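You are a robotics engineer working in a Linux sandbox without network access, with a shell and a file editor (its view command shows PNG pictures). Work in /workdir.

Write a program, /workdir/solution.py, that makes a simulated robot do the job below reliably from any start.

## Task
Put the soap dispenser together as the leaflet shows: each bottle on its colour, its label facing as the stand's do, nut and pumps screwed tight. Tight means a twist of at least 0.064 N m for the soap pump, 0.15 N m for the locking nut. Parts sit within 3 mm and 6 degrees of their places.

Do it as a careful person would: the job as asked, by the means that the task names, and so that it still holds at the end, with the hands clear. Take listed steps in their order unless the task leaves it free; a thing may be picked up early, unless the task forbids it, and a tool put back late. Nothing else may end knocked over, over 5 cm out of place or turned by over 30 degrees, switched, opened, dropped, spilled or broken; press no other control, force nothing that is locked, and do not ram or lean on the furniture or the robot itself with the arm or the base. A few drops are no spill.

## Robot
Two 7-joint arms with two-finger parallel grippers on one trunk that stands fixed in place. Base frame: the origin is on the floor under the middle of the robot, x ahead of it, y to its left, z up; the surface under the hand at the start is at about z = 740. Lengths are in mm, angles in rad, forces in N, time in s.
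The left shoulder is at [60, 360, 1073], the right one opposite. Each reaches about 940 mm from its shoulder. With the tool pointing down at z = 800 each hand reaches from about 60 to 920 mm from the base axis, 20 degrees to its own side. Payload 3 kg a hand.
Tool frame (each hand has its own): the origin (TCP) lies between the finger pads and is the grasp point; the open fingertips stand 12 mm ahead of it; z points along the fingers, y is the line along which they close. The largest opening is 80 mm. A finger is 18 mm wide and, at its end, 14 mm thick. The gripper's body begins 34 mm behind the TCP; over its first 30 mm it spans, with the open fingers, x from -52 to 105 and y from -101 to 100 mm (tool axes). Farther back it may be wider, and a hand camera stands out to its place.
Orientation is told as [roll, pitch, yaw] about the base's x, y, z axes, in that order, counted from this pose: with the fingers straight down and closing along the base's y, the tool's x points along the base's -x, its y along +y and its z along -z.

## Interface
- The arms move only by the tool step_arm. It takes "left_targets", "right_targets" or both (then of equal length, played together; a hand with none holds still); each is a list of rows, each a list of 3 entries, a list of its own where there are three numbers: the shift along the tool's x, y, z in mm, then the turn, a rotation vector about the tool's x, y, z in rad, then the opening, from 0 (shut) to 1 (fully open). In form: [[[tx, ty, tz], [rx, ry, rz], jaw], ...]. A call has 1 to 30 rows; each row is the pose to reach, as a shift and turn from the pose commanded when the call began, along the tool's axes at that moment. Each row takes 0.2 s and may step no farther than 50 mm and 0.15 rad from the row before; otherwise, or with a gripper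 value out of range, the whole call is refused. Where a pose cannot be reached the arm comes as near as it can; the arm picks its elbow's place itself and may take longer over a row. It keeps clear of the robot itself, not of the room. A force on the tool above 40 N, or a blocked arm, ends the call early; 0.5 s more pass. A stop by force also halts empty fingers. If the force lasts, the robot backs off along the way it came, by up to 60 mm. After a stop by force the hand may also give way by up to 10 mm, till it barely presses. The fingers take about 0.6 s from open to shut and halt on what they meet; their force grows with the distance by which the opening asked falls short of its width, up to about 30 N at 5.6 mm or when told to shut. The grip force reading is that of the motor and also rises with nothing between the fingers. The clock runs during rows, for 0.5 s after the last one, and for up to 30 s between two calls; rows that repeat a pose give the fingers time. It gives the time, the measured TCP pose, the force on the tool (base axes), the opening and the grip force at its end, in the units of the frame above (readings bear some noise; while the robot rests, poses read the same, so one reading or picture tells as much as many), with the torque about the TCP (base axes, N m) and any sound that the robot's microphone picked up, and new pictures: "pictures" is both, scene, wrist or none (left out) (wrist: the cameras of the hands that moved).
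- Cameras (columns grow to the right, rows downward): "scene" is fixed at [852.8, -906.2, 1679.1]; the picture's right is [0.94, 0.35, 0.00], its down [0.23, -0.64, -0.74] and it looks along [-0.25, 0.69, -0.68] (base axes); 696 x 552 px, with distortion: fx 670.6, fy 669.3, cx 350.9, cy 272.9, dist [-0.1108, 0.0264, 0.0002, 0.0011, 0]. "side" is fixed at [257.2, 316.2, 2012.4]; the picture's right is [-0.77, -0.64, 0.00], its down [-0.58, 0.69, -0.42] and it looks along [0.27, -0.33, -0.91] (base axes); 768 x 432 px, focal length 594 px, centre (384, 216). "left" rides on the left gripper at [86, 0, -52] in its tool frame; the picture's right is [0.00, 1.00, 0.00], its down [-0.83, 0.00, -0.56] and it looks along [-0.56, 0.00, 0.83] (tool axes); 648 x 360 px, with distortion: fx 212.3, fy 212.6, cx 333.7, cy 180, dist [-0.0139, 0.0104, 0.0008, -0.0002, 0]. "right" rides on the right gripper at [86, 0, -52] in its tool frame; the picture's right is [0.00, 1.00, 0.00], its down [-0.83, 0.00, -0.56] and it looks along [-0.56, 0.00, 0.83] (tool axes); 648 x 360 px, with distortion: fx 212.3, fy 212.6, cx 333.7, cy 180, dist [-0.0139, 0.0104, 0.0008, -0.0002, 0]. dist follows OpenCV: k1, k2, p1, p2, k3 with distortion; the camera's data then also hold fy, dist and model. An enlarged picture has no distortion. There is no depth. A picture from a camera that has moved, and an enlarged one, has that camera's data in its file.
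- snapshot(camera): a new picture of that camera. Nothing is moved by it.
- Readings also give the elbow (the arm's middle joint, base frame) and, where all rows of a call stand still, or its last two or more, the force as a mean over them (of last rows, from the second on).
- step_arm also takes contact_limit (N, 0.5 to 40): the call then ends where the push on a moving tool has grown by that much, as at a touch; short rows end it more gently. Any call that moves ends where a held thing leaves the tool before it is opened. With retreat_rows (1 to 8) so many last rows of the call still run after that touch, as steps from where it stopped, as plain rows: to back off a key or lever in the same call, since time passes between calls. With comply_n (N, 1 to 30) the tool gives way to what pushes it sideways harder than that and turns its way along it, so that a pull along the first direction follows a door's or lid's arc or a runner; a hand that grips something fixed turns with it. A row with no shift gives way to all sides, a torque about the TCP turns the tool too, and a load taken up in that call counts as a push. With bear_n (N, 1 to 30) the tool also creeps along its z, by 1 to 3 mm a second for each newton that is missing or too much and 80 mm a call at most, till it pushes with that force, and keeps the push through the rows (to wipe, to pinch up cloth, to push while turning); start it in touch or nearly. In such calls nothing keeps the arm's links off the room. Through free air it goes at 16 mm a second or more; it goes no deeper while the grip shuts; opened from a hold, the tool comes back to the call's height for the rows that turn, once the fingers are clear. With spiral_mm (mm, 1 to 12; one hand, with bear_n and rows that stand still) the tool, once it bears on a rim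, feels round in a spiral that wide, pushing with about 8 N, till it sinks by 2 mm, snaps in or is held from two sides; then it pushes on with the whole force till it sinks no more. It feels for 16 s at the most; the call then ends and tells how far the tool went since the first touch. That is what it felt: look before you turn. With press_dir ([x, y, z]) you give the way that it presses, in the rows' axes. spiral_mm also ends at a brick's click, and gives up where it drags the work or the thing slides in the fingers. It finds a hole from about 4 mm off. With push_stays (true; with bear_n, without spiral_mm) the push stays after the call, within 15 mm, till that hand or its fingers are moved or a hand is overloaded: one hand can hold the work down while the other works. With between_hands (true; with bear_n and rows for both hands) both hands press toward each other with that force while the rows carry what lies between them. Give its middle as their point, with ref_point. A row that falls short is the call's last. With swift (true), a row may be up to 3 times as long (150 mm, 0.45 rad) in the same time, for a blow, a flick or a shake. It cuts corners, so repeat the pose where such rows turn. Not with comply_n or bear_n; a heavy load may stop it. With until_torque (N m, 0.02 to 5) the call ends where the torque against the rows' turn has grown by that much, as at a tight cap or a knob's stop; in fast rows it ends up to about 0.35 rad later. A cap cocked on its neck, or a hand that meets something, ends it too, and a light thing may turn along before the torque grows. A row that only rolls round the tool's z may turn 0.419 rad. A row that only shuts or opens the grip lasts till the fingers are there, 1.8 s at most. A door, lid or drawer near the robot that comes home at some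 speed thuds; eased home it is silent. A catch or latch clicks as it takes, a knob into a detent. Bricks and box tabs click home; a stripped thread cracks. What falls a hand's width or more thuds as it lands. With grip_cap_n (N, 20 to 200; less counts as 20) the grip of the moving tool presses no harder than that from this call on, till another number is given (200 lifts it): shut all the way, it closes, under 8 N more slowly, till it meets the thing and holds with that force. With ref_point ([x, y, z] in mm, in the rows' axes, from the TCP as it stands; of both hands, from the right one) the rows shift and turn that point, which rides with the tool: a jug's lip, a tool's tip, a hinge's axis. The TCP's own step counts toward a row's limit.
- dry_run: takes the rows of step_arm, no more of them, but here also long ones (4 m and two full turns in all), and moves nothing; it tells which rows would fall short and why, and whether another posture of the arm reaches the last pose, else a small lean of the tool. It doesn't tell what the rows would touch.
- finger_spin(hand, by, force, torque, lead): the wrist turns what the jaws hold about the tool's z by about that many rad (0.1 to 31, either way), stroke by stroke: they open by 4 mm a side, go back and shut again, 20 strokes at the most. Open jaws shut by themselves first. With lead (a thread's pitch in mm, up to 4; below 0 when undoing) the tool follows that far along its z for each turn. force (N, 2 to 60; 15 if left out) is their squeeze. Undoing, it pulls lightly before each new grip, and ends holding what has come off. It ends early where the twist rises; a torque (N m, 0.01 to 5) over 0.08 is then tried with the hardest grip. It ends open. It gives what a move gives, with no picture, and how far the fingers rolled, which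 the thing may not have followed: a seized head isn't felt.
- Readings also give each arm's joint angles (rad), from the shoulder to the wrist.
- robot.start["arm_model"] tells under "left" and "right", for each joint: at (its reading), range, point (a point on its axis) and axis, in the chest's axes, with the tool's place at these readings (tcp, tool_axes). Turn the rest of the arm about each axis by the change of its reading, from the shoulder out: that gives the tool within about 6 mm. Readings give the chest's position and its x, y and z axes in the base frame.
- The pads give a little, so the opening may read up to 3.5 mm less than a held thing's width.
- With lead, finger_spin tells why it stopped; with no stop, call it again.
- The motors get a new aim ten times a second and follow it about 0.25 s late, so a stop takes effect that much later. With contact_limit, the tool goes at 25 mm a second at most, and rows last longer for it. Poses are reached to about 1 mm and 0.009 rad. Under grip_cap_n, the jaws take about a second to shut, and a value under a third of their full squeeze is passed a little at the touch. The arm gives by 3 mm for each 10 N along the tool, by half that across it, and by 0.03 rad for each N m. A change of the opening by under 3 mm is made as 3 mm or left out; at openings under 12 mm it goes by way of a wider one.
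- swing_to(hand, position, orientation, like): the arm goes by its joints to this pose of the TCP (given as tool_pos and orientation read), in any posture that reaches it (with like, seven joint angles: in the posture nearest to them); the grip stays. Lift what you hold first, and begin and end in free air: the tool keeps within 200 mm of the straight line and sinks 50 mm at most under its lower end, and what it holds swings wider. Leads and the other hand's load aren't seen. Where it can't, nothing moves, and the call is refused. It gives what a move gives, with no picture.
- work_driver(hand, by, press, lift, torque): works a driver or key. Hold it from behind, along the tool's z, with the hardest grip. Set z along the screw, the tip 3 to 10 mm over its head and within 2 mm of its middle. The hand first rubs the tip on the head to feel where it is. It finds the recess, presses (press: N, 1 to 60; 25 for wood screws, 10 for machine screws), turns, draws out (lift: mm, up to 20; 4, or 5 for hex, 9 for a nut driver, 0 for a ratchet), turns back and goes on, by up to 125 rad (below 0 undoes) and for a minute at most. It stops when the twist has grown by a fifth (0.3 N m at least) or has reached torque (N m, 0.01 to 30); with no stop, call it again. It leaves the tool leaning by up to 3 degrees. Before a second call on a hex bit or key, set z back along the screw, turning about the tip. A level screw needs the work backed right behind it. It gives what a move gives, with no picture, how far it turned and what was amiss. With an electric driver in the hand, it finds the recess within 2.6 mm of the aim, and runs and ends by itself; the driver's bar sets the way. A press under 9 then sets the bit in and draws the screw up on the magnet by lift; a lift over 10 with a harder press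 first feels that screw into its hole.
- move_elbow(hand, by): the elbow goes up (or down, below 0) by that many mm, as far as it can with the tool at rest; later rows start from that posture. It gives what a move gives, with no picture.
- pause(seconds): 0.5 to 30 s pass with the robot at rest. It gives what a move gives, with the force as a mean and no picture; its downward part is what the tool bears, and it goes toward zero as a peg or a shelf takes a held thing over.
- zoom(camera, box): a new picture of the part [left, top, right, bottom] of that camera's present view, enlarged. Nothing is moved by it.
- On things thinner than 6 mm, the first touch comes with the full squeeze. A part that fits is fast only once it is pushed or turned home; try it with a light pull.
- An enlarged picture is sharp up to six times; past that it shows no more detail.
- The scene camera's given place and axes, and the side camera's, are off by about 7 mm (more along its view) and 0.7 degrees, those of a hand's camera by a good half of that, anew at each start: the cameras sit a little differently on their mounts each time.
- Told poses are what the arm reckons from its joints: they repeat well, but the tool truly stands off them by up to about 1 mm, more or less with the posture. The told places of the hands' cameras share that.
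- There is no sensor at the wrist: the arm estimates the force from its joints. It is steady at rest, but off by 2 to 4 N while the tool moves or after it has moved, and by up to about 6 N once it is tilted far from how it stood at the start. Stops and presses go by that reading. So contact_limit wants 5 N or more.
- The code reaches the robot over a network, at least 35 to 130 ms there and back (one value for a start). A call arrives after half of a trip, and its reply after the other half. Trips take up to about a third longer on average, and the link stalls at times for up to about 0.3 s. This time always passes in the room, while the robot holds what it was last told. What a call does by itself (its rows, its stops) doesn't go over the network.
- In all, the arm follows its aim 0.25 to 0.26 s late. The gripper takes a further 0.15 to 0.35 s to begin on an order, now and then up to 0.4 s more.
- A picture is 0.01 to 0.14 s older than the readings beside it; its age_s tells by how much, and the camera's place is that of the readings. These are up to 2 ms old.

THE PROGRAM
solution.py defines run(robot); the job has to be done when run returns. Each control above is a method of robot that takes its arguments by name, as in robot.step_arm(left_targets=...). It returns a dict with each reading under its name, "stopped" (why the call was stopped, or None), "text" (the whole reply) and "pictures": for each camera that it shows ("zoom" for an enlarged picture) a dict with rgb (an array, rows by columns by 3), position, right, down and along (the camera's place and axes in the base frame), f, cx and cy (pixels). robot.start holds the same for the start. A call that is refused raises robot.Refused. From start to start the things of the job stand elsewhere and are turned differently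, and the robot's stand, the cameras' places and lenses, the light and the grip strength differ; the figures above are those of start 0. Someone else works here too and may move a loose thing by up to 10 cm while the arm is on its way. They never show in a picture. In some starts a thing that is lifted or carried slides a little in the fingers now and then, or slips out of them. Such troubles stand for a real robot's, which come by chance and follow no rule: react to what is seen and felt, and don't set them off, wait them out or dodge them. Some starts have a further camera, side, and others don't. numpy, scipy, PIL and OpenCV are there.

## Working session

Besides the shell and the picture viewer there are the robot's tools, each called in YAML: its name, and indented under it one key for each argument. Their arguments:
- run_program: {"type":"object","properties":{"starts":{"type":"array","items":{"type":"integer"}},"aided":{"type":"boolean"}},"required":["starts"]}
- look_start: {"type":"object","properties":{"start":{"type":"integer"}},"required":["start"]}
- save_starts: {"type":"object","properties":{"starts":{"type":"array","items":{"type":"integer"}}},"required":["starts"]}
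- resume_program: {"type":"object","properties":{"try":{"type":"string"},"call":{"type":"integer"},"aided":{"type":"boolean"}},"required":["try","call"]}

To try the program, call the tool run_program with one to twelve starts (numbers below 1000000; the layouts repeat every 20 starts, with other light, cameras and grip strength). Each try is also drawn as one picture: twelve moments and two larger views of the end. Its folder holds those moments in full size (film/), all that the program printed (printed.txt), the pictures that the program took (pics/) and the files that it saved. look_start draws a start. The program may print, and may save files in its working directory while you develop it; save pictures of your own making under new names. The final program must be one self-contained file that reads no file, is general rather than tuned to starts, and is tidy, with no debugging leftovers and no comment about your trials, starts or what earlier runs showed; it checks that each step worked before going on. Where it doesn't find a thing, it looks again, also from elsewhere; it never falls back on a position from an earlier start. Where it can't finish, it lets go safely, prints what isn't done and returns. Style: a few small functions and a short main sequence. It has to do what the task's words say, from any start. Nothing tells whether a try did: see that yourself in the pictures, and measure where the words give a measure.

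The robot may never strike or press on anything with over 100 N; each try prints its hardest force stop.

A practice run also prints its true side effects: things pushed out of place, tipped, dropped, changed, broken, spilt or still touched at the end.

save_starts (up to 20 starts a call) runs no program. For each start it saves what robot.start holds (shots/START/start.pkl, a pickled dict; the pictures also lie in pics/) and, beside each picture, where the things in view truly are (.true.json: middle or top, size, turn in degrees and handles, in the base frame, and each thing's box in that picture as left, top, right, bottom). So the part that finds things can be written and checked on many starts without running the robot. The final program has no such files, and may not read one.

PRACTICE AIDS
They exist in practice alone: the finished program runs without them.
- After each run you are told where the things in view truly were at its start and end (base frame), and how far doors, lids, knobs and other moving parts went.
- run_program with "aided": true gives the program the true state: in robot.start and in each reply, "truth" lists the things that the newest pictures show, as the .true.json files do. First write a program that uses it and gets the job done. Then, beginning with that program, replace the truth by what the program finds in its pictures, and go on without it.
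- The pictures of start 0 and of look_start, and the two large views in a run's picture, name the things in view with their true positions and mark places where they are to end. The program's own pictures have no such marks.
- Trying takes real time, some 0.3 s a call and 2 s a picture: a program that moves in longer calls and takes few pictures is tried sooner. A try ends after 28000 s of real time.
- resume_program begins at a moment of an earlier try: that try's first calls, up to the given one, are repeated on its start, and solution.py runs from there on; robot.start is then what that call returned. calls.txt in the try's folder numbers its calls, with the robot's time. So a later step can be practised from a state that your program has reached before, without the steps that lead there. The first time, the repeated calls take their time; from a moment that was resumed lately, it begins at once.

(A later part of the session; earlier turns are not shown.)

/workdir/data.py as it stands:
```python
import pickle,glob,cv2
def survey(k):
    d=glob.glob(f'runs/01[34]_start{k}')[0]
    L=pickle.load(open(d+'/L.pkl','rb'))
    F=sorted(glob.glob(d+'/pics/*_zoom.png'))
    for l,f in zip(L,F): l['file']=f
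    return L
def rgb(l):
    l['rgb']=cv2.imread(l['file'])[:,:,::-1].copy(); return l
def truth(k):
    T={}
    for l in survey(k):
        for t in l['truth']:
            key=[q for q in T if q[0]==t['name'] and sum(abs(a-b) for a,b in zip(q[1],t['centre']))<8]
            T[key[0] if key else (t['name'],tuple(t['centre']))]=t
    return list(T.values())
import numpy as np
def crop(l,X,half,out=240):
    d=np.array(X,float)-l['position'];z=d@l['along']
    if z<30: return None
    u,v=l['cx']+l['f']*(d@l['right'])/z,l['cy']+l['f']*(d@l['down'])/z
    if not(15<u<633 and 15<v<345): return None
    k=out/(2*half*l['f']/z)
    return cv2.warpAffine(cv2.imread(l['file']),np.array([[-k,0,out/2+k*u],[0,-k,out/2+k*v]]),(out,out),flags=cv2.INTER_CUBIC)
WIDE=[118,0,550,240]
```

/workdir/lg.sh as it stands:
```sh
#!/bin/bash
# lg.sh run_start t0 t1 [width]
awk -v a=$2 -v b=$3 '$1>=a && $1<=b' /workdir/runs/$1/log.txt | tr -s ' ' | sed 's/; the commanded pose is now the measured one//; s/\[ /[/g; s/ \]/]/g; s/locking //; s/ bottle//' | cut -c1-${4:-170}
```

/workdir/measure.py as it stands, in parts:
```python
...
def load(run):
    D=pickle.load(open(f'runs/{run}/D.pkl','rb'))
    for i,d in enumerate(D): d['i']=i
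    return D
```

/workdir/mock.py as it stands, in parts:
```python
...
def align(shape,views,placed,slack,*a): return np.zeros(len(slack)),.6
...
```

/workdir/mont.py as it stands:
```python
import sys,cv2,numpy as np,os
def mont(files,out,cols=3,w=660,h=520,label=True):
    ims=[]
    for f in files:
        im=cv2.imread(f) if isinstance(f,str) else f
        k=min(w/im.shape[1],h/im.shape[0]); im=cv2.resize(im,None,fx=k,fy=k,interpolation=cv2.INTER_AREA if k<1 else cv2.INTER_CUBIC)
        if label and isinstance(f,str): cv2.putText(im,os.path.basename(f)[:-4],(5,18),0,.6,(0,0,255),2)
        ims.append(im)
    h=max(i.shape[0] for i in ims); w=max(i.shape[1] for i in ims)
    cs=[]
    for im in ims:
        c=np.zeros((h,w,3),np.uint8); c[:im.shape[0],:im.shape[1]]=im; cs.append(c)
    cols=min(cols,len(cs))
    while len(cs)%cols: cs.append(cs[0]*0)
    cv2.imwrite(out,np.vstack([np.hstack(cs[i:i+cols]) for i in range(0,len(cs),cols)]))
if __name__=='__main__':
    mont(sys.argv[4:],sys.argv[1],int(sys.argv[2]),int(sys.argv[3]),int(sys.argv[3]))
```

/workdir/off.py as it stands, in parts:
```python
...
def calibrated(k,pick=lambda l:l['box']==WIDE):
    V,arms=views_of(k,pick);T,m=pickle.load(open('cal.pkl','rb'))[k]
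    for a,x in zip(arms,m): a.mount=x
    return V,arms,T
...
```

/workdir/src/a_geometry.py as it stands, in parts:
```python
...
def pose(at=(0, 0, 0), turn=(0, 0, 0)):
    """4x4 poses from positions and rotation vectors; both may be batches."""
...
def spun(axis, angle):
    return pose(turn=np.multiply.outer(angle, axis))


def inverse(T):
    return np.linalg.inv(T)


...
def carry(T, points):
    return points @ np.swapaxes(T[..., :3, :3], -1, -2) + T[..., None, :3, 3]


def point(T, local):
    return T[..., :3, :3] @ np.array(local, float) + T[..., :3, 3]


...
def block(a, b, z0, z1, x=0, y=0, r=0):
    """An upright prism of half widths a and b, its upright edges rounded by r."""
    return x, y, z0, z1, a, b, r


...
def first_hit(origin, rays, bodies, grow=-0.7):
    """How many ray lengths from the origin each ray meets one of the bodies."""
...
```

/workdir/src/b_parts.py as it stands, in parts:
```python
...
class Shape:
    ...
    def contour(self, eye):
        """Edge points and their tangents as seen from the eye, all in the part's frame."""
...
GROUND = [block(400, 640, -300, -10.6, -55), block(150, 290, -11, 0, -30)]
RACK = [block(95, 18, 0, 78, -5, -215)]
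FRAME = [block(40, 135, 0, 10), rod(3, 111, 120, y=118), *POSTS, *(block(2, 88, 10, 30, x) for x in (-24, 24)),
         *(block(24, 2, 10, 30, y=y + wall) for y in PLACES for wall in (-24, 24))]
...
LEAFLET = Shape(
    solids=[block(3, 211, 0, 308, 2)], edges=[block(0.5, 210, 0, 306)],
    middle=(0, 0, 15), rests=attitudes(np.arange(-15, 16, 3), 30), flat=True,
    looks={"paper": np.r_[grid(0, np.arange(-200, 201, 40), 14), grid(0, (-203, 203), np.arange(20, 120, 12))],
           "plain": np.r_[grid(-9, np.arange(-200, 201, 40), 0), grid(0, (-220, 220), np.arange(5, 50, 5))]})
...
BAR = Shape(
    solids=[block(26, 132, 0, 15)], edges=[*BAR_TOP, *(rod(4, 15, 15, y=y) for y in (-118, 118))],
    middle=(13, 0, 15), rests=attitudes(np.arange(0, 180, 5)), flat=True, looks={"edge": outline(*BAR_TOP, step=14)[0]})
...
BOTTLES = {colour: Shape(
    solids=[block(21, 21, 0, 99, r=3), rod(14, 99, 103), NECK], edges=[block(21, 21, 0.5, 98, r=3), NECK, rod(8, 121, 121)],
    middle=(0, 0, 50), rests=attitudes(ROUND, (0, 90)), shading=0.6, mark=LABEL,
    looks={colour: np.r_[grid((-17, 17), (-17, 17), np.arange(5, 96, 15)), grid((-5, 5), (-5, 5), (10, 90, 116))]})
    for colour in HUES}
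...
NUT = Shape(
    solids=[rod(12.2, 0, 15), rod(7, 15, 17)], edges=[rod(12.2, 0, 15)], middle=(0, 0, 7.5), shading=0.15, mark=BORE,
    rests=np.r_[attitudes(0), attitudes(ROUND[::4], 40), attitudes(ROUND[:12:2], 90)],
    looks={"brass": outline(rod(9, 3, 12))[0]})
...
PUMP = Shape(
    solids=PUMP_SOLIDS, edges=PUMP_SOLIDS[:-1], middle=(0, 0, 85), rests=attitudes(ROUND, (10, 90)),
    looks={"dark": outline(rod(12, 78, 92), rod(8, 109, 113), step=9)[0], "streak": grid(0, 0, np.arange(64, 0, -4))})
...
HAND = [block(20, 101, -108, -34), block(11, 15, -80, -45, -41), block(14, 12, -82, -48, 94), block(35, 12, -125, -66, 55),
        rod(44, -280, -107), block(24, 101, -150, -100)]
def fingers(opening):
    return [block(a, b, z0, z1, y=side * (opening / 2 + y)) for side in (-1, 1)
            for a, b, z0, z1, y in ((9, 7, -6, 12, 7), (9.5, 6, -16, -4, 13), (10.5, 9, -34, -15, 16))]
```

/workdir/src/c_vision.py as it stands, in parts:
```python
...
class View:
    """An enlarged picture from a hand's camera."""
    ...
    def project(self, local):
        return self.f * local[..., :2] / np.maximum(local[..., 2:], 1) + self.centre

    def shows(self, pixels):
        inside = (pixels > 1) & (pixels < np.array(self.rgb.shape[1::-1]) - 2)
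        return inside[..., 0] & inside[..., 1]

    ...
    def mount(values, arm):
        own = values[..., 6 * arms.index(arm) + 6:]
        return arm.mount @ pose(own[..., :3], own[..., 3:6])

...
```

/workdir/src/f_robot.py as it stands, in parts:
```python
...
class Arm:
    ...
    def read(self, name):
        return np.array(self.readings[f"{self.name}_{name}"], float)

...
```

```bash
cd /workdir && ./lg.sh 015_start6 500 518 230; echo; ./lg.sh 015_start6 566 584 130;echo ...; ./lg.sh 015_start6 615 775 150
```

```text
500 . 390 l step_ 1 [655.1 10.4 910.2] F [0.3 -4.1 -3.4] Tz -0.02 w 51.3 j7 -1.0
501 . 391 l step_ 1 [654.2 9.3 908.5] F [0.1 -3.2 -1.1] Tz 0.02 w 51.3 j7 -1.0
502 . 392 l step_ 1 [654.8 10.5 908.9] F [0.8 -2.9 -1.8] Tz -0.05 w 51.3 j7 -1.0
505 . 393 l step_ 14 contact_limit [654.3 9.7 866.2] F [1. -4. -0.4] Tz -0.03 w 51.3 j7 -1.0 stopped in row 14 (left hand): the force on the tool changed by as much as was asked; the commanded pose now lies on the row's line, as f
515 . 394 l step_ 3 spiral_mm [656.3 10.4 864.2] F [-5.5 -1.9 -1.2] Tz 0.08 w 51.3 j7 -1.0 the left tool went since the first touch: [1.7, 1.2, -1.5] stopped in row 3 (left hand): it sank and bears again, or is held from two sides
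517 . 395 l step_ 1 [656. 10.5 864.4] F [-0.3 -3.1 -2.3] Tz 0.1 w 60.3 j7 -1.0

566 . 436 r step_ 1 [654.4 -107. 930.9] F [-0.1 -0.1 1.] Tz 0.01 w 40.0 j7 -2.8
568 . 437 r step_ 9 contact_limit [654.7 -108.7 886.9] F [-1.4 0.1 -1.2] Tz -0.08 w 40.0 j7 -2.7
568 orient [654.5 -108.2 878.4] tilt178 yaw-88 sure 0.41
570 . 438 r step_ 1 [654.7 -108.5 886.9] F [-1.6 0.8 -1.] Tz -0.09 w 23.5 j7 -2.7
571 . 439 r step_ 11 until_torque [654.7 -108.5 886.8] F [-0.8 0.9 0.3] Tz 0.01 w 23.5 j7 -2.3 stopped in row 3 (right hand): the 
572 . 440 r step_ 3 [654.7 -108.5 886.8] F [-0.9 -0.4 -0.2] Tz 0.07 w 23.5 j7 -2.1
574 . 441 r step_ 9 until_torque [654.8 -108.5 886.5] F [0.4 0.9 0.9] Tz 0.17 w 23.5 j7 1.3
579 . 442 r step_ 14 [654.6 -108.6 886.7] F [-1.6 2.3 1.] Tz 0.14 w 23.5 j7 -3.0
582 . 443 r step_ 12 until_torque [654.8 -108.4 886.3] F [-1.7 -0.5 1.2] Tz 0.03 w 23.5 j7 1.3
...
615 . 453 r step_ 10 until_torque [655. -108.5 882.6] F [-1.3 -0.2 -1.1] Tz 0.09 w 23.5 j7 1.3
620 . 454 r step_ 14 [654.2 -108.9 882.3] F [1.2 -0.4 0.] Tz 0.04 w 23.5 j7 -3.0
623 . 455 r step_ 12 until_torque [655.2 -109.2 882.] F [1.7 -1.6 -2.2] Tz 0.04 w 23.5 j7 1.3
628 . 456 r step_ 14 [655.2 -108.5 881.3] F [1.3 -0.1 -1.4] Tz -0.05 w 23.5 j7 -3.0
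630 . 457 r step_ 12 until_torque [655. -109. 881.1] F [-0.6 -2.6 0.7] Tz -0.01 w 23.5 j7 -1.7 stopped in row 5 (right hand): the torque grew by the a
631 . 458 r step_ 3 [655. -109. 881.1] F [-0.5 0.6 0.3] Tz 0.07 w 23.5 j7 -1.5
634 . 459 r step_ 8 until_torque [654.9 -108.4 880.9] F [-2.5 2.1 -1.] Tz -0.05 w 23.5 j7 1.4
638 . 460 r step_ 14 [654.8 -108.5 880.3] F [0.1 1.8 -1.3] Tz 0.03 w 23.5 j7 -3.0
639 . 461 r step_ 12 until_torque [655.4 -108.8 880.8] F [2.2 1.2 -0.1] Tz -0.04 w 24.1 j7 -2.3 stopped in row 3 (right hand): the torque grew by the 
640 . 462 r step_ 3 [654.3 -108.4 880.6] F [-0.8 0.2 0.1] Tz 0.06 w 24.4 j7 -2.2
641 . 463 r step_ 10 until_torque [654.5 -108.5 880.6] F [1.6 -0.5 0.] Tz -0.06 w 23.8 j7 -1.9 stopped in row 3 (right hand): the torque grew by the a
642 . 464 r step_ 3 [654.5 -108.2 880.6] F [0.1 -0.7 1.2] Tz 0.12 w 23.5 j7 -1.7
644 . 465 r step_ 9 until_torque [654.6 -108.9 880.8] F [-0.8 -1.4 1.2] Tz 0.05 w 23.8 j7 -0.9 stopped in row 3 (right hand): the torque grew by the a
645 . 466 r step_ 3 [654.8 -108.4 880.8] F [0.5 1.2 -0.6] Tz 0.18 w 24.4 j7 -0.8
646 . 467 r step_ 1 [654.8 -108.4 880.8] F [0.4 1.2 -0.6] Tz 0.0 w 40.3 j7 -0.8
648 . 468 r step_ 4 [654.4 -108.5 910.9] F [0.1 0. -0.1] Tz -0.05 w 40.3 j7 -0.7
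648 . 469 r step_ 1 [654.6 -108.3 930.7] F [0.4 0.6 -1.9] Tz 0.0 w 40.3 j7 -0.7
649 . 471 r step_ 1 [654.6 -108.3 930.7] F [0.5 0.6 -1.7] Tz -0.01 w 40.3 j7 -0.7
650 . 472 r step_ 1 [654.7 -107.9 946.5] F [1.1 -0.8 0.2] Tz -0.07 w 40.3 j7 -0.7
650 refit withdraw nut v [169, 170] share 0.73 [654.6 -109. 873.5] tilt178 yaw-90 d[0.1 -0.8 -4.9] r[-0.7 2.6 -2.3] TRUE [655.0, -108.0, 873.0] y-123 
650 orient [654.6 -109. 873.5] tilt2 yaw-90 sure 0.84
650 screwed nut True TRUE [655.0, -108.0, 873.0] y-123 t0
650 INSTALL nut True
650 plan pump fit 24 cpu 0.2 right w30 tilt16>75 off[0. 0. 0. 0. 0. 0.] cost 12.4 to [654.9 71.9 883.] tilt0 yaw-150
651 . 474 r step_ 1 [654.8 -107.8 946.6] F [1.1 -0.8 0.6] Tz -0.07 w 40.3 j7 -0.7
653 . 475 r swing 0 [486.7 -243.5 948.3] F [2.4 0.9 0.2] Tz 0.04 w 40.3 j7 -0.3
653 refit close_in pump v [171] share 0.67 [486.5 -243.8 765.8] tilt89 yaw-54 d[0.3 0.4 -0.4] r[0.9 -2. -0.3] TRUE [463.0, -258.0, 764.0] y126 t90
656 . 477 r step_ 14 [486.8 -243.2 815.9] F [0.7 0.9 0.] Tz -0.01 w 40.3 j7 -0.2
656 refit close_in pump v [171, 172] share 0.66 [486.7 -244. 765.8] tilt88 yaw-55 d[0.2 -0.2 -0.] r[-1.8 -1.7 -0.1] TRUE [463.0, -258.0, 764.0] y126 t
657 . 479 r step_ 1 [487.6 -243.2 814.5] F [1.1 1.2 -0.4] Tz -0.03 w 40.3 j7 -0.2
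658 . 480 r step_ 1 [487.5 -243.2 815.5] F [1.2 1.2 -0.7] Tz -0.03 w 40.3 j7 -0.2
660 . 481 r step_ 10 contact_limit [487.1 -243.4 770.4] F [0.2 1. -1.3] Tz 0.08 w 40.3 j7 -0.1
662 . 482 r step_ 1 [487.2 -243.4 770.4] F [0.3 0.5 -0.8] Tz 0.08 w 29.0 j7 -0.1
663 . 483 r step_ 4 [486.8 -243.5 815.7] F [2.1 0.9 -1.3] Tz -0.06 w 29.0 j7 -0.2
665 . 484 r step_ 5 [487.2 -243.5 956.3] F [1. 2.3 -0.6] Tz 0.06 w 29.0 j7 -0.2
667 . 485 r swing 0 [595.4 -207.8 1038.2] F [1.6 -0.1 -2.8] Tz 0.03 w 29.0 j7 0.7
669 . 486 r swing 0 [650.9 74.1 1026.5] F [0.6 -3.3 -2.3] Tz 0.27 w 29.0 j7 1.6
669 inhand pump v 173 share 0.67 [-1.2 -0.2 -0.4 -0.1 2.4 0.2] [654.8 71.9 1026.7] tilt2 yaw-150 TRUE [657.0, 75.0, 997.0] y128 t2
671 . 488 r step_ 4 [651.3 73.9 987.1] F [0.8 -2.7 -0.7] Tz 0.21 w 29.0 j7 1.7
672 . 489 r step_ 1 [650.5 74.5 988.2] F [1.1 -3.9 -0.9] Tz 0.29 w 29.0 j7 1.7
672 . 490 r step_ 1 [651.3 73.8 987.2] F [1.2 -4.2 -1.5] Tz 0.38 w 29.0 j7 1.7
672 inhand pump v 174 share 0.68 [-0.2 0. 0.2 -0. -0.1 -0.] [655.4 71.5 987.7] tilt0 yaw-150 TRUE [658.0, 74.0, 958.0] y128 t1
672 stand d[0. 0. 0.] r[-0. -0. -0.] share 0.00
673 . 492 r step_ 1 [650.4 73.5 988.1] F [1.7 -4.5 -1.9] Tz 0.27 w 29.0 j7 1.7
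674 . 493 r step_ 1 [651. 74.6 987.7] F [1.1 -5.1 -2.] Tz 0.34 w 29.0 j7 1.7
675 . 494 r step_ 1 [650.5 74.4 986.8] F [1.1 -5.5 -2.2] Tz 0.43 w 29.0 j7 1.7
682 . 495 r step_ 30 contact_limit [651.1 74. 885.] F [-0.2 -4.2 -0.6] Tz 0.42 w 29.0 j7 1.8 stopped in row 30 (right hand): the force on the tool cha
699 . 496 r step_ 3 spiral_mm [653.7 73.3 883.8] F [-2.8 0.7 7.2] Tz 0.51 w 29.0 j7 1.8 the right tool went since the first touch: [2.7, -0.9, -1.1]
700 . 497 r step_ 1 [654.1 72.8 883.8] F [-0.1 -3.2 0.2] Tz 0.53 w 38.0 j7 1.8
702 . 498 r step_ 4 [630. 82.6 886.4] F [0.5 -4. -1.4] Tz 0.36 w 38.0 j7 1.8
702 . 499 r step_ 1 [629.4 82.8 906.8] F [0.7 -3.9 -1.6] Tz 0.23 w 38.0 j7 1.8
703 . 501 r step_ 1 [629.5 82.8 906.9] F [0.7 -3.7 -1.6] Tz 0.22 w 38.0 j7 1.8
705 . 502 r step_ 5 [629.3 82.6 1029.6] F [1.5 -4.1 -1.1] Tz 0.17 w 38.0 j7 1.7
705 refit withdraw pump v [175, 176] share 0.65 [656.8 71.2 885.6] tilt0 yaw-149 d[-1. 0.2 1.2] r[-0.5 0.5 2.6] TRUE [658.0, 74.0, 856.0] y124 t0
705 orient [656.8 71.2 885.6] tilt0 yaw-140 sure 1.00
706 . 504 l step_ 1 [330.8 560.2 1079.9] F [2. -2.8 0.3] Tz -0.08 w 46.1 j7 -1.1
709 . 505 r swing 0 [565.9 -432.7 1105.1] F [1.5 1.8 -0.4] Tz -0.01 w 38.0 j7 0.3
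712 . 506 r swing 0 [329.9 -560.2 1079.7] F [-1.3 -0.6 -0.1] Tz 0.03 w 38.0 j7 -1.1
715 . 507 l swing 0 [568.2 406.1 1065.2] F [0.2 -3.3 -0.5] Tz 0.05 w 46.1 j7 0.0
717 . 508 l swing 0 [657.1 70.8 947.] F [0.1 -3.5 -0.8] Tz -0.02 w 46.1 j7 1.1
717 refit close_in pump v [177] share 0.64 [655.8 73. 883.4] tilt2 yaw-139 d[-1. 1.8 -2.1] r[-0.7 1.1 0.9] TRUE [658.0, 74.0, 856.0] y124 t0
718 . 510 l step_ 2 [655.8 73.2 933.3] F [0.5 -2.9 -0.4] Tz 0.01 w 46.1 j7 1.1
718 refit close_in pump v [177, 178] share 0.66 [655.9 73. 883.1] tilt2 yaw-139 d[0.1 0.1 -0.3] r[-0. 0.3 -0.3] TRUE [658.0, 74.0, 856.0] y124 t0
721 . 512 l step_ 10 contact_limit [656.9 73.3 888.1] F [-0.6 -2.5 -0.8] Tz 0.09 w 46.1 j7 1.1
721 orient [655.9 73. 883.1] tilt2 yaw-145 sure 1.00
724 . 513 l step_ 1 [656.3 73. 888.4] F [-0.5 -3.6 1.9] Tz 0.11 w 29.3 j7 1.1
727 . 514 l step_ 10 [655.5 73.4 888.3] F [0.4 -4.3 -1.2] Tz -0.04 w 29.3 j7 -1.7
728 . 515 l step_ 7 until_torque [655.8 73.2 888.1] F [-0.5 -3.8 -0.8] Tz 0.03 w 29.3 j7 -1.5 stopped in row 3 (left hand): the torque grew by the amo
730 . 516 l step_ 5 until_torque [655.8 73.6 887.3] F [-0.5 -4.7 -1.2] Tz 0.0 w 29.3 j7 -3.1
734 . 517 l step_ 10 [656. 73.5 887.4] F [1.5 -4.6 -0.2] Tz 0.06 w 29.3 j7 -0.2
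736 . 518 l step_ 8 until_torque [656.2 73.3 886.2] F [0. -4.7 -0.4] Tz 0.07 w 29.3 j7 -3.0
739 . 519 l step_ 10 [656.1 73.6 886.] F [0.6 -3.8 0.2] Tz 0.0 w 29.3 j7 -0.2
742 . 520 l step_ 8 until_torque [655.8 73.2 884.7] F [-1.9 -3.2 -0.4] Tz 0.03 w 29.3 j7 -3.0
746 . 521 l step_ 10 [656.1 73.1 884.5] F [-1.3 -3.1 -0.3] Tz -0.02 w 29.3 j7 -0.2
748 . 522 l step_ 8 until_torque [656.2 73.4 883.] F [-1.3 -4.7 1.2] Tz -0.06 w 29.0 j7 -3.1
752 . 523 l step_ 10 [655.9 73.2 883.] F [-0.2 -2.4 -0.4] Tz 0.05 w 29.0 j7 -0.2
754 . 524 l step_ 8 until_torque [656.4 73.9 882.4] F [0.1 -3.4 0.6] Tz 0.0 w 29.3 j7 -1.7 stopped in row 6 (left hand): the torque grew by the amount
755 . 525 l step_ 3 [656.4 73.5 882.4] F [0.8 -2.5 -1.1] Tz 0.09 w 29.3 j7 -1.8
756 . 526 l step_ 4 until_torque [656.3 73. 882.5] F [-0.6 -7. -2.] Tz 0.07 w 29.6 j7 -2.1 stopped in row 3 (left hand): the torque grew by the amount
757 . 527 l step_ 3 [656.5 72.6 882.5] F [1.7 -4.7 -1.1] Tz 0.09 w 29.6 j7 -2.3
758 . 528 l step_ 3 until_torque [655.7 72.6 882.5] F [0.2 -1.9 0.] Tz -0.11 w 29.3 j7 -2.8 stopped in row 3 (left hand): the torque grew by the amoun
760 . 529 l step_ 3 [656. 72.2 882.6] F [-0.9 -4.1 -0.2] Tz 0.25 w 29.6 j7 -3.0
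761 . 530 l step_ 1 [656.4 73.2 882.7] F [-1.3 -3.4 -0.4] Tz 0.0 w 45.5 j7 -3.0
762 . 531 l step_ 4 [655.2 72.7 913.] F [1.2 -3.1 -1.7] Tz -0.11 w 45.5 j7 -3.0
763 . 532 l step_ 1 [655.8 73. 932.8] F [0.8 -3.3 -2.3] Tz -0.06 w 45.5 j7 -3.0
764 . 534 l step_ 1 [655.7 73. 932.6] F [0.9 -3.2 -2.3] Tz -0.06 w 45.5 j7 -3.0
764 . 535 l step_ 1 [655.6 73.1 947.1] F [-0.5 -2.1 -0.2] Tz -0.04 w 45.5 j7 -3.0
764 refit withdraw pump v [179, 180] share 0.59 [653.8 72.6 876.8] tilt1 yaw-143 d[-2.1 -0.4 -6.3] r[0.9 -2.4 1.4] TRUE [658.0, 74.0, 850.0] y126 t0
764 orient [653.8 72.6 876.8] tilt1 yaw-141 sure 1.00
764 screwed pump True TRUE [658.0, 74.0, 850.0] y126 t0
764 INSTALL pump True
764 plan pump fit 24 cpu 0.5 right w30 tilt5>0 off[0. 0. 0. 0. 0. 0.] cost 6.6 to [654.9 9.9 883.] tilt0 yaw-60
766 . 537 r step_ 1 [330.1 -560.1 1079.6] F [-1.2 -0.9 0.5] Tz 0.08 w 38.0 j7 -1.1
768 . 538 l swing 0 [562.4 414.5 1031.1] F [0.8 -2.9 -1.] Tz -0.02 w 45.5 j7 -2.1
770 . 539 l swing 0 [329.3 560.3 1080.1] F [-1.5 -3.1 -0.5] Tz -0.02 w 45.5 j7 -1.1
773 . 540 r swing 0 [575.8 -232.5 948.5] F [-0.3 -0.4 -0.1] Tz -0.07 w 38.0 j7 -1.2
773 MISHAP the pump isn't where it was
773 refit close_in pump v [181] share 0.11 [575.7 -232.4 838.7] tilt5 yaw-68 d[0. 0. 0.] r[0. -0. 0.] TRUE [724.0, -147.0, 764.0] y108 t90
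773 . 542 r step_ 1 [575.8 -232.7 948.1] F [-0.7 -0.1 0.2] Tz -0.08 w 38.0 j7 -1.2
774 . 543 r step_ 1 [575.8 -232.7 948.2] F [-0.7 0. 0.2] Tz -0.08 w 38.0 j7 -1.2
775 . 544 r step_ 1 [575.8 -232.7 948.1] F [-0.7 0. 0.1] Tz -0.08 w 38.0 j7 -1.2
775 SEARCH pump
```

```bash
cd /workdir && ./lg.sh 015_start0 248 272 170 | grep -v 'step_ 1 '; echo; ./lg.sh 015_start0 335 480 150 | grep -v '^[0-9]* \. .*j7 [-0-9.]*$'; echo ;  ./lg.sh 015_start0 490 760 150 | grep -v '^[0-9]* \. ' | head -40
```

```text
248 . 199 l step_ 2 [655.1 -101.8 947.3] F [-1.4 0.3 -0.6] Tz -0.04 w 50.9 j7 -0.9
248 refit withdraw green v [84, 85] share 0.58 [654. -102.1 810.9] tilt0 yaw0 d[-0.6 0.6 -1.1] r[0.5 0.3 0.2] TRUE [654.0, -101.0, 821.0] y-90 t0
248 orient [654. -102.1 810.9] tilt0 yaw0 sure 0.00
248 INSTALL green True
248 plan bar fit 2 cpu 0.1 left w52 tilt0>0 off[-0. -9. -0. 0. 0. 0.] cost 7.3 to [641.7 -40. 864.5] tilt0 yaw-180
252 . 202 l swing 0 [525.7 -40. 947.6] F [0.8 -0.1 -0.2] Tz -0.02 w 77.9 j7 -0.8
252 refit close_in bar v [86] share 0.8 [521.6 -40.1 766.1] tilt0 yaw-180 d[0.1 -0. -0.3] r[0.1 0. 0.] TRUE [535.0, -40.0, 758.0] y-90 t0
255 . 204 l step_ 14 [526.2 -39.6 811.7] F [-0.7 0.3 0.6] Tz 0.03 w 77.9 j7 -0.9
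255 refit close_in bar v [86, 87] share 0.45 [521.6 -39.8 767.3] tilt0 yaw-180 d[-0. 0.3 1.2] r[0.2 -0.3 0.] TRUE [549.0, -83.0, 758.0] y-90 t0
260 . 209 l step_ 9 contact_limit [526.2 -39.9 778.4] F [-0.7 0.5 1.7] Tz 0.14 w 77.9 j7 -0.8 stopped in row 9 (left hand): the force on the tool changed by as much as wa
260 MISHAP the hand met something on its way to the bar
262 . 211 l step_ 4 [525.6 -39.2 823.1] F [-0.4 0.7 -0.7] Tz -0.01 w 77.9 j7 -0.8
263 . 212 l step_ 5 [525.8 -39. 947.2] F [-0.9 0. -1.6] Tz -0.06 w 77.9 j7 -0.8
263 plan bar fit 2 cpu 0.2 right w52 tilt0>0 off[0. 9. 0. 0. 0. 0.] cost 7.2 to [641.7 -40. 864.5] tilt0 yaw-180
267 . 214 l swing 0 [542.3 344. 1053.7] F [-0.7 0.4 0.7] Tz 0.06 w 77.9 j7 -1.0
269 . 215 l swing 0 [330. 559.4 1080.5] F [0.6 0.6 0.8] Tz -0.02 w 77.9 j7 -1.1
272 . 216 r swing 0 [525.8 -39.1 946.9] F [-1.1 -1.1 -1.] Tz -0.01 w 79.9 j7 -1.0
272 MISHAP the bar isn't where it was
272 refit close_in bar v [88] share 0.2 [521.6 -39.8 767.3] tilt0 yaw-180 d[0. 0. 0.] r[0. 0. -0.] TRUE [555.0, -103.0, 758.0] y-90 t0

336 refit close_in bar v [104, 105] share 0.72 [415. -99.2 755.7] tilt1 yaw-0 d[0. 0. 0.3] r[0.2 -0.4 0.1] TRUE [402.0, -99.0, 747.0] y-90 t0
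343 . 274 l step_ 4 [401.3 -98.4 794.2] F [-1. 0.4 -0.7] Tz -0.02 w 41.2 j7 -0.6 stopped in row 4 (left hand): the held thing left the tool
343 MISHAP stopped in row 4 (left hand): the held thing left the tool
348 MISHAP the bar has slipped
356 . 279 l step_ 29 contact_limit [401.8 -98.9 767.6] F [0. 0.9 0.6] Tz 0.01 w 0.0 j7 -0.6 stopped in row 28 (left hand): the force on the tool chang
360 SEARCH bar
379 spot bar True 0.54 [379.2 -99.3 755.2] tilt0 yaw180 cpu 3.7
379 orient [379.2 -99.3 755.2] tilt0 yaw180 sure 1.00
379 plan bar fit 2 cpu 0.3 right w52 tilt0>0 off[0. 0. 0. 0. 0. 0.] cost 5.8 to [641.7 -40. 864.5] tilt0 yaw-180
389 refit close_in bar v [117] share 0.76 [379.4 -99.5 755.8] tilt1 yaw180 d[0.2 -0.2 0.6] r[0.2 -0.8 -0.1] TRUE [393.0, -99.0, 747.0] y-90 t0
392 refit close_in bar v [117, 118] share 0.76 [379.4 -99.5 755.3] tilt1 yaw180 d[0. -0. -0.5] r[-0.2 -0.1 -0.1] TRUE [393.0, -99.0, 747.0] y-90 t0
404 inhand bar v 119 share 0.74 [-0.2 0.1 -0.2 -0.4 0.1 0.] [641.2 -39.8 950.] tilt0 yaw180 TRUE [654.0, -40.0, 942.0] y-90 t1
407 inhand bar v 120 share 0.73 [0.3 -0. -0.3 -0.3 0. -0.1] [642.3 -40.3 909.3] tilt0 yaw180 TRUE [655.0, -40.0, 901.0] y-90 t1
407 stand d[0. 0. 0.] r[0. 0. 0.] share 0.00
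413 . 321 r step_ 14 contact_limit [655.1 -40. 865.4] F [-1. -2.3 0.1] Tz 0.1 w 51.5 j7 -1.1 stopped in row 14 (right hand): the force on the tool cha
418 refit withdraw bar v [121, 122] share 0.76 [642. -40.1 864.9] tilt0 yaw180 d[0. -0.1 -0.2] r[0.2 -0.1 0.] TRUE [655.0, -40.0, 857.0] y-90 t0
418 orient [642. -40.1 864.9] tilt0 yaw180 sure 1.00
418 INSTALL bar True
418 plan nut fit 24 cpu 0.5 right w24 tilt6>0 off[0. 0. 0. 0. 0. 0.] cost 5.6 to [654.8 -158. 878.1] tilt0 yaw45
422 refit close_in nut v [123] share 0.61 [460.6 -271.5 749.9] tilt1 yaw9 d[-0.4 -0.2 1.2] r[0.4 -6.6 0.6] TRUE [461.0, -271.0, 748.0] y126 t0
426 refit close_in nut v [123, 124] share 0.67 [461.1 -271.4 748.] tilt2 yaw9 d[0.5 0.1 -2.] r[0.2 -0.9 0.] TRUE [461.0, -271.0, 748.0] y126 t0
437 inhand nut v 125 share 0.63 [-1.7 0.4 0.8 -0.5 1.6 0.] [656. -156.5 941.3] tilt2 yaw45 TRUE [655.0, -158.0, 943.0] y163 t2
440 inhand nut v 126 share 0.58 [-0.2 -0.2 0.5 -0.1 0.5 0.] [654.7 -158.2 923.] tilt1 yaw45 TRUE [654.0, -159.0, 925.0] y163 t0
440 stand d[-0.1 -0.2 0.1] r[-0. -0. 0.] share 0.57
446 . 350 r step_ 14 contact_limit [654.5 -158.4 886.3] F [-2.7 0.9 0.9] Tz 0.09 w 23.6 j7 -0.4 stopped in row 14 (right hand): the force on the tool 
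450 refit withdraw nut v [127, 128] share 0.69 [655. -157.7 877.2] tilt2 yaw46 d[-0.5 -0.4 0.3] r[1.5 1.1 1.4] TRUE [655.0, -158.0, 879.0] y161 t0
450 orient [655. -157.7 877.2] tilt2 yaw46 sure 0.83
455 refit close_in nut v [129] share 0.65 [654.8 -157.9 877.6] tilt2 yaw45 d[-0.3 -0.2 0.4] r[-0.4 -2. -1.8] TRUE [655.0, -158.0, 879.0] y161 t0
456 refit close_in nut v [129, 130] share 0.71 [654.8 -157.9 877.7] tilt1 yaw43 d[0.1 -0. 0.1] r[-0.5 0. -1.7] TRUE [655.0, -158.0, 879.0] y161 t0
461 orient [654.8 -157.9 877.7] tilt179 yaw43 sure 0.30

548 refit withdraw nut v [131, 132] share 0.68 [653.8 -158.1 872.7] tilt179 yaw42 d[-1. -0.2 -5.] r[-0.8 -0.3 -0.5] TRUE [655.0, -158.0, 873.0] y156 t
548 orient [653.8 -158.1 872.7] tilt179 yaw42 sure 0.45
548 screwed nut False TRUE [655.0, -158.0, 873.0] y156 t0
548 INSTALL nut False
548 plan nut fit 24 cpu 0.2 None
548 plan nut stage 48 cpu 1.0 None
548 plan nut stage 48 cpu 1.4 None
548 plan pump stage 40 cpu 0.3 right w30 tilt62>25 off[0. 0. 0. 0. 0. 0.] cost 9.1 to [495. -440.1 759.5] tilt90 yaw6
554 MISHAP the pump isn't where it was
554 refit close_in pump v [133] share 0.23 [663.8 -230.2 838.9] tilt3 yaw-53 d[0. 0. 0.] r[-0. -0. -0.] TRUE [705.0, -184.0, 772.0] y-153 t101
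557 SEARCH pump
570 spot pump True 0.56 [709.2 -157.2 767.5] tilt102 yaw166 cpu 2.5
570 orient [709.2 -157.2 767.5] tilt102 yaw161 sure 1.00
570 plan nut fit 24 cpu 0.1 None
570 plan nut stage 48 cpu 0.9 None
570 plan nut stage 48 cpu 2.1 None
570 plan pump stage 39 cpu 2.1 right w45 tilt20>15 off[1.7 -0.4 -1.4 -1.9 2.6 2.4] cost 17.7 to [495. -440.1 755.] tilt90 yaw162
582 refit close_in pump v [144] share 0.66 [709.1 -157. 767.] tilt100 yaw160 d[-0.1 0.2 -0.5] r[2.7 0.6 -1.] TRUE [705.0, -184.0, 772.0] y-153 t101
586 refit close_in pump v [144, 145] share 0.67 [709.4 -157.3 767.2] tilt101 yaw160 d[0.3 -0.3 0.3] r[0. 3.5 -0.3] TRUE [705.0, -184.0, 772.0] y-153 t
586 MISHAP there is no room to take the pump this way
589 plan nut fit 24 cpu 0.1 None
589 plan nut stage 48 cpu 0.6 None
589 plan nut stage 48 cpu 1.1 None
589 plan pump stage 39 cpu 1.2 right w13 tilt8>15 off[1.4 -6.2 -0.4 -3.4 -4.2 2.9] cost 17.2 to [495. -440.1 754.9] tilt90 yaw-168
595 refit close_in pump v [146] share 0.72 [709.5 -156.1 767.1] tilt102 yaw160 d[0.1 1.2 -0.1] r[-0.7 -0. 0.5] TRUE [705.0, -184.0, 772.0] y-153 t101
598 refit close_in pump v [146, 147] share 0.69 [709.4 -157.4 767.3] tilt102 yaw160 d[-0.1 -1.3 0.2] r[0.5 1.3 -0.3] TRUE [705.0, -184.0, 772.0] y-153
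605 MISHAP stopped in row 4 (right hand): the held thing left the tool
609 SEARCH pump
625 spot pump True 0.56 [708. -151.5 766.8] tilt84 yaw51 cpu 1.5
625 orient [708. -151.5 766.8] tilt84 yaw-167 sure 1.00
625 plan nut fit 24 cpu 0.1 None
625 plan nut stage 48 cpu 0.6 None
625 plan nut stage 48 cpu 1.2 None
625 plan pump stage 40 cpu 1.3 right w5 tilt4>15 off[1.3 -1. -0.1 -0.2 -5.1 2.7] cost 14.4 to [495. -440.1 757.3] tilt90 yaw-144
635 refit close_in pump v [158] share 0.69 [708.1 -150.3 766.7] tilt82 yaw-166 d[0.1 1.2 -0.1] r[1.5 -0.4 -0.2] TRUE [713.0, -178.0, 761.0] y179 t83
638 refit close_in pump v [158, 159] share 0.71 [708.2 -151.2 766.6] tilt83 yaw-167 d[0.1 -0.9 -0.1] r[-0.8 -0.1 -0.] TRUE [713.0, -178.0, 761.0] y179
650 inhand pump v 160 share 0.59 [-1. -0. -0.7 0. 0. 0.] [494.3 -440. 953.8] tilt90 yaw-145 TRUE [513.0, -461.0, 951.0] y-143 t91
665 refit withdraw pump v [161, 162] share 0.62 [495. -439.1 755.7] tilt87 yaw-140 d[1.1 2. 2.3] r[2.7 1.3 0.9] TRUE [514.0, -460.0, 753.0] y-144 t90
665 orient [495. -439.1 755.7] tilt87 yaw-141 sure 1.00
665 INSTALL nut False
```

```bash
cd /workdir && cat > rv.py <<'E'
"""replay views of a run"""
import os
os.environ['OPENBLAS_NUM_THREADS']='1'
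import time,sys,pickle,glob
from mont import mont
for f in sorted(glob.glob('/workdir/src/[a-h]_*.py')): exec(compile(open(f).read(),f,'exec'))
np.set_printoptions(suppress=True,linewidth=200,precision=2)
SH=[LEAFLET,BAR,*BOTTLES.values(),NUT,PUMP,PUMP,PUMP]
class FA:
    def __init__(s,m,d): s.mount,s.d=m,d
    def bodies(s): return [(s.d['tool'],HAND+fingers(s.d['width']))]
class Run:
    def __init__(s,n):
        s.D=pickle.load(open(f'runs/{n}/V.pkl','rb'));s.F=sorted(glob.glob(f'runs/{n}/pics/*_zoom.png'),key=lambda f:int(os.path.basename(f).split('_')[0]));s.S=s.D['stand'];s.n=len(s.D['views'])
    def __getitem__(s,i):
        d=s.D['views'][i];v=View(dict(d,rgb=cv2.imread(s.F[i])[:,:,::-1].copy()),FA(s.D['mounts'][d['hand']],d),d['wide']);v.d=d;return v
    def things(s,i): return [t for t,l in s.D['views'][min(i,s.n-1)]['things']]
    def bodies(s,i,*but): return [(s.S,p) for p in(GROUND,RACK,FRAME)]+[(T,SH[j].solids) for j,(T,l) in enumerate(s.D['views'][i]['things']) if not l and j not in but]
def draw(v,items=(),about=None,half=80,out=300):
    k=out/max(v.rgb.shape);a=cv2.resize(v.rgb[:,:,::-1],None,fx=k,fy=k,interpolation=cv2.INTER_AREA);o=np.zeros(2)+(k-1)/2
    if about is not None:
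        l=point(inverse(v.T),about);u=v.project(l)
        k=out/(2*half*v.f/l[2]);o=out/2-k*u
        a=cv2.warpAffine(v.rgb[:,:,::-1],np.array([[k,0,o[0]],[0,k,o[1]]]),(out,out),flags=cv2.INTER_CUBIC)
    eye=v.T[:3,3]
    for sh,T in items:
        P=carry(T,sh.contour(point(inverse(T),eye))[0]);ok=first_hit(eye,P-eye,[(t,s.solids) for s,t in items]+list(v.hand))>1
        for p in v.project(carry(inverse(v.T),P[ok])):
            if v.shows(p): cv2.circle(a,tuple(np.round((p*k+o)*8).astype(int)),5,(0,0,255),-1,cv2.LINE_AA,3)
    return a
E
python3 - <<'E'
from rv import *
ims=[]
for n,I in(('015_start6',(161,162,163,164,165,168)),('015_start0',(123,124,125,126,127,131))):
    R=Run(n);print(R.n,len(R.F),[(R[i].rgb.shape[:2],round(R[i].f/212.3,1)) for i in I])
    for i in I:
        v=R[i];ims.append(draw(v,about=point(R.things(i)[5],NUT.middle),half=22,out=260))
mont(ims,'v/a.png',6,260,260)
E
```

```text
212 212 [((359, 648), 6.0), ((359, 648), 4.4), ((359, 648), 3.2), ((359, 648), 2.3), ((359, 648), 4.4), ((359, 648), 4.2)]
272 272 [((359, 648), 5.6), ((359, 648), 4.0), ((359, 648), 2.8), ((359, 648), 2.1), ((359, 648), 4.2), ((359, 648), 4.0)]
```

View /workdir/v/a.png

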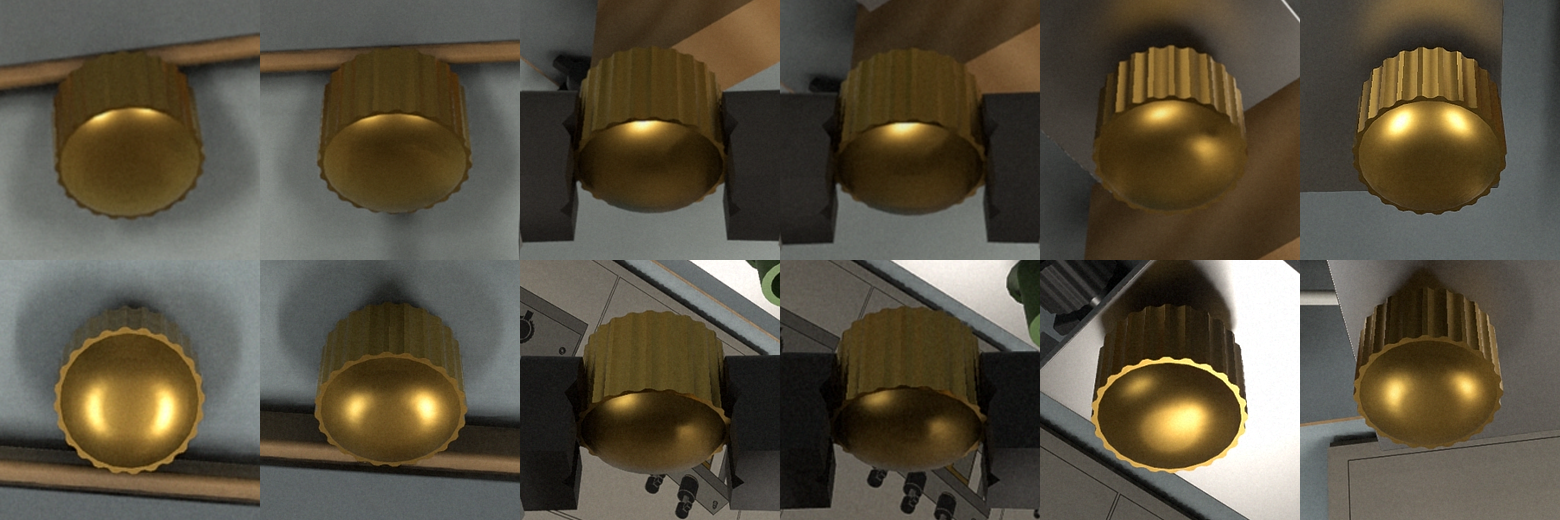

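```bash
cd /workdir && python3 - <<'E'
from off import *
ims=[]
for k in (9,19):
    V,arms,S=calibrated(k,lambda l:l['box'][2]-l['box'][0] in(216,324) or (l['station'] in(5,6) and l['box']==WIDE))
    t=[t for t in truth(k) if 'nut' in t['name']];print(t[0]['centre'],t[0]['yaw'],t[0]['tilt'],len(t))
    x=[draw(v,[],about=t[0]['centre'],half=24,out=190) for v in V];x=[i for i in x if i is not None][:8];ims+=x+[x[0]*0]*(8-len(x))
mont(ims,'v/a.png',8,190,190)
E
```

```text
[464.0, -166.0, 752.0] -84.0 90 1
[648.0, -243.0, 752.0] -11.0 86 1
```

View /workdir/v/a.png

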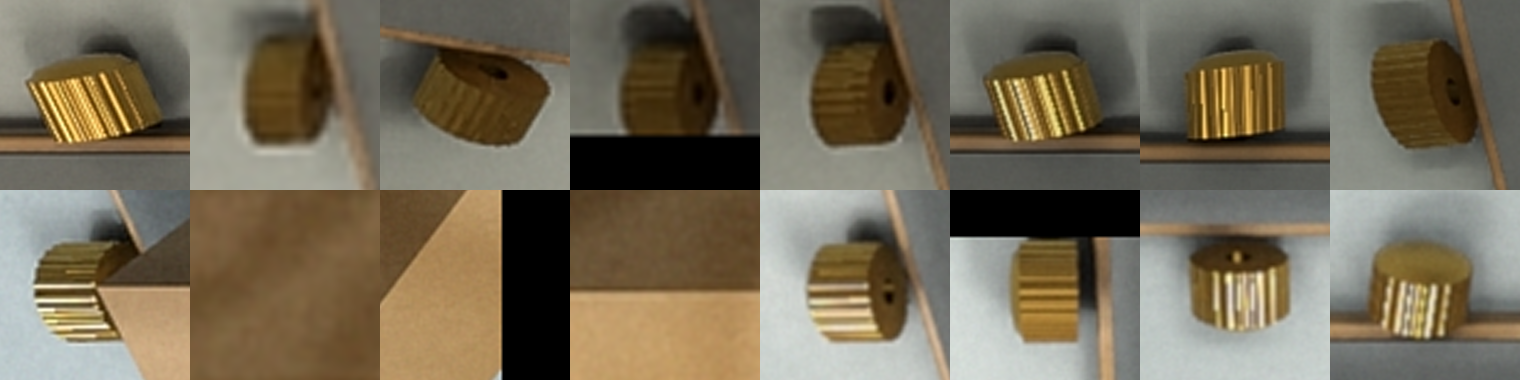

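```bash
cd /workdir && python3 - <<'E'
from rv import *
ims=[]
for n,I in(('015_start6',(163,146,157)),('015_start0',(125,120,145))):
    R=Run(n)
    for i in I:
        v=R[i];w=v.d['width'];f=fingers(w);sh=Shape(f,f[::3],(0,0,0),{},None);v.hand=[]
        ims.append(draw(v,[(sh,v.d['tool'])],about=v.d['tool'][:3,3],half=52,out=560)[130:430])
mont(ims,'v/a.png',3,560,300)
E
```

```text
(no output)
```

View /workdir/v/a.png

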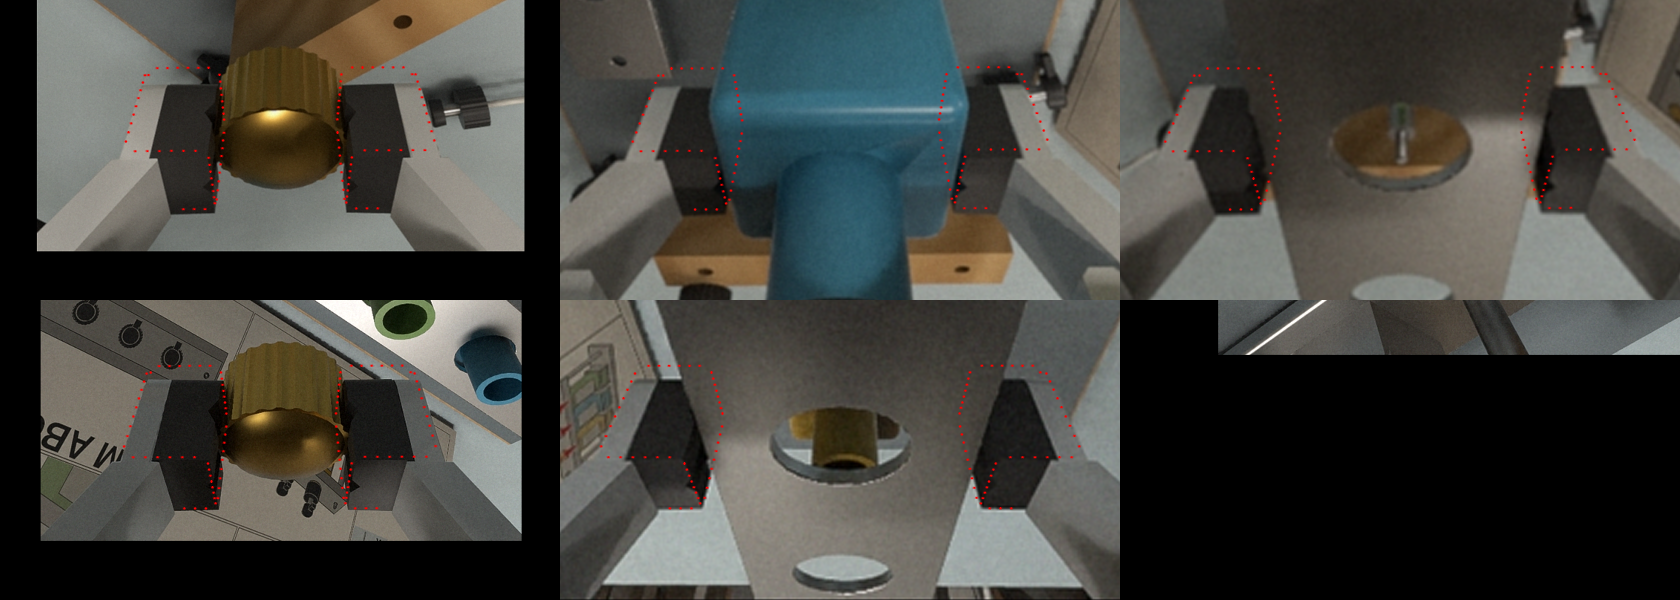

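```bash
cd /workdir && cat > t13.py <<'E'
from off import *
DOWN=spun(Y,np.pi)
def pads(w,a=8.7,y0=.3,y1=9.5,z0=-6,z1=8.3):
    f=[block(a,(y1-y0)/2,z0,z1,y=s*(w/2+(y0+y1)/2)) for s in(-1,1)];return Shape(f,f,(0,0,0),{},None)
out=[];ims=[]
for k in range(20):
    V,arms,S=calibrated(k,lambda l:l['box']==[172,180,496,360])
    for a in arms:
        W=[v for v in V if v.arm is a]
        tool=lambda v:pose(v.l['pos'],Rotation.from_euler('xyz',v.l['ori']).as_rotvec())@DOWN
        sh=pads(80)
        st,share=align(sh,W,lambda s,v:(tool(v)@pose(s[...,:3]),v.T),(3,3,3),(3,2,1.5,1,.7,.5,.4,.3,.2))
        out.append([*st,share,*a.mount[:3,3]])
        if k in(0,6) and a is arms[0]: ims.append(draw(W[0],[(sh,tool(W[0])@pose(st))],about=tool(W[0])[:3,3],half=62,out=900)[320:560])
out=np.array(out);print(out.mean(0),out.std(0));print(out[[0,1,12,13,14,15]]);print(abs(out-out.mean(0)).max(0))
mont(ims,'v/a.png',2,900,240)
E
python3 t13.py
```

```text
[-0.06 -0.08  0.41  0.43 -0.    0.26  0.59] [0.38 0.41 0.6  0.02 2.71 2.67 5.51]
[[ 0.33  0.17  0.83  0.44  0.22  1.52  1.23]
 [ 0.36  0.08  0.16  0.44  0.51 -0.04 10.29]
 [-0.21 -0.41  0.14  0.46  0.27  3.01 -0.32]
 [-0.81  0.35  0.51  0.42  1.58  2.98  0.77]
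 [-0.51 -0.33 -0.12  0.39 -4.49 -4.5  -2.78]
 [-0.27  0.27  0.77  0.43 -0.91  3.18 -8.67]]
[ 0.76  1.01  1.39  0.1   6.86  6.67 12.82]
```

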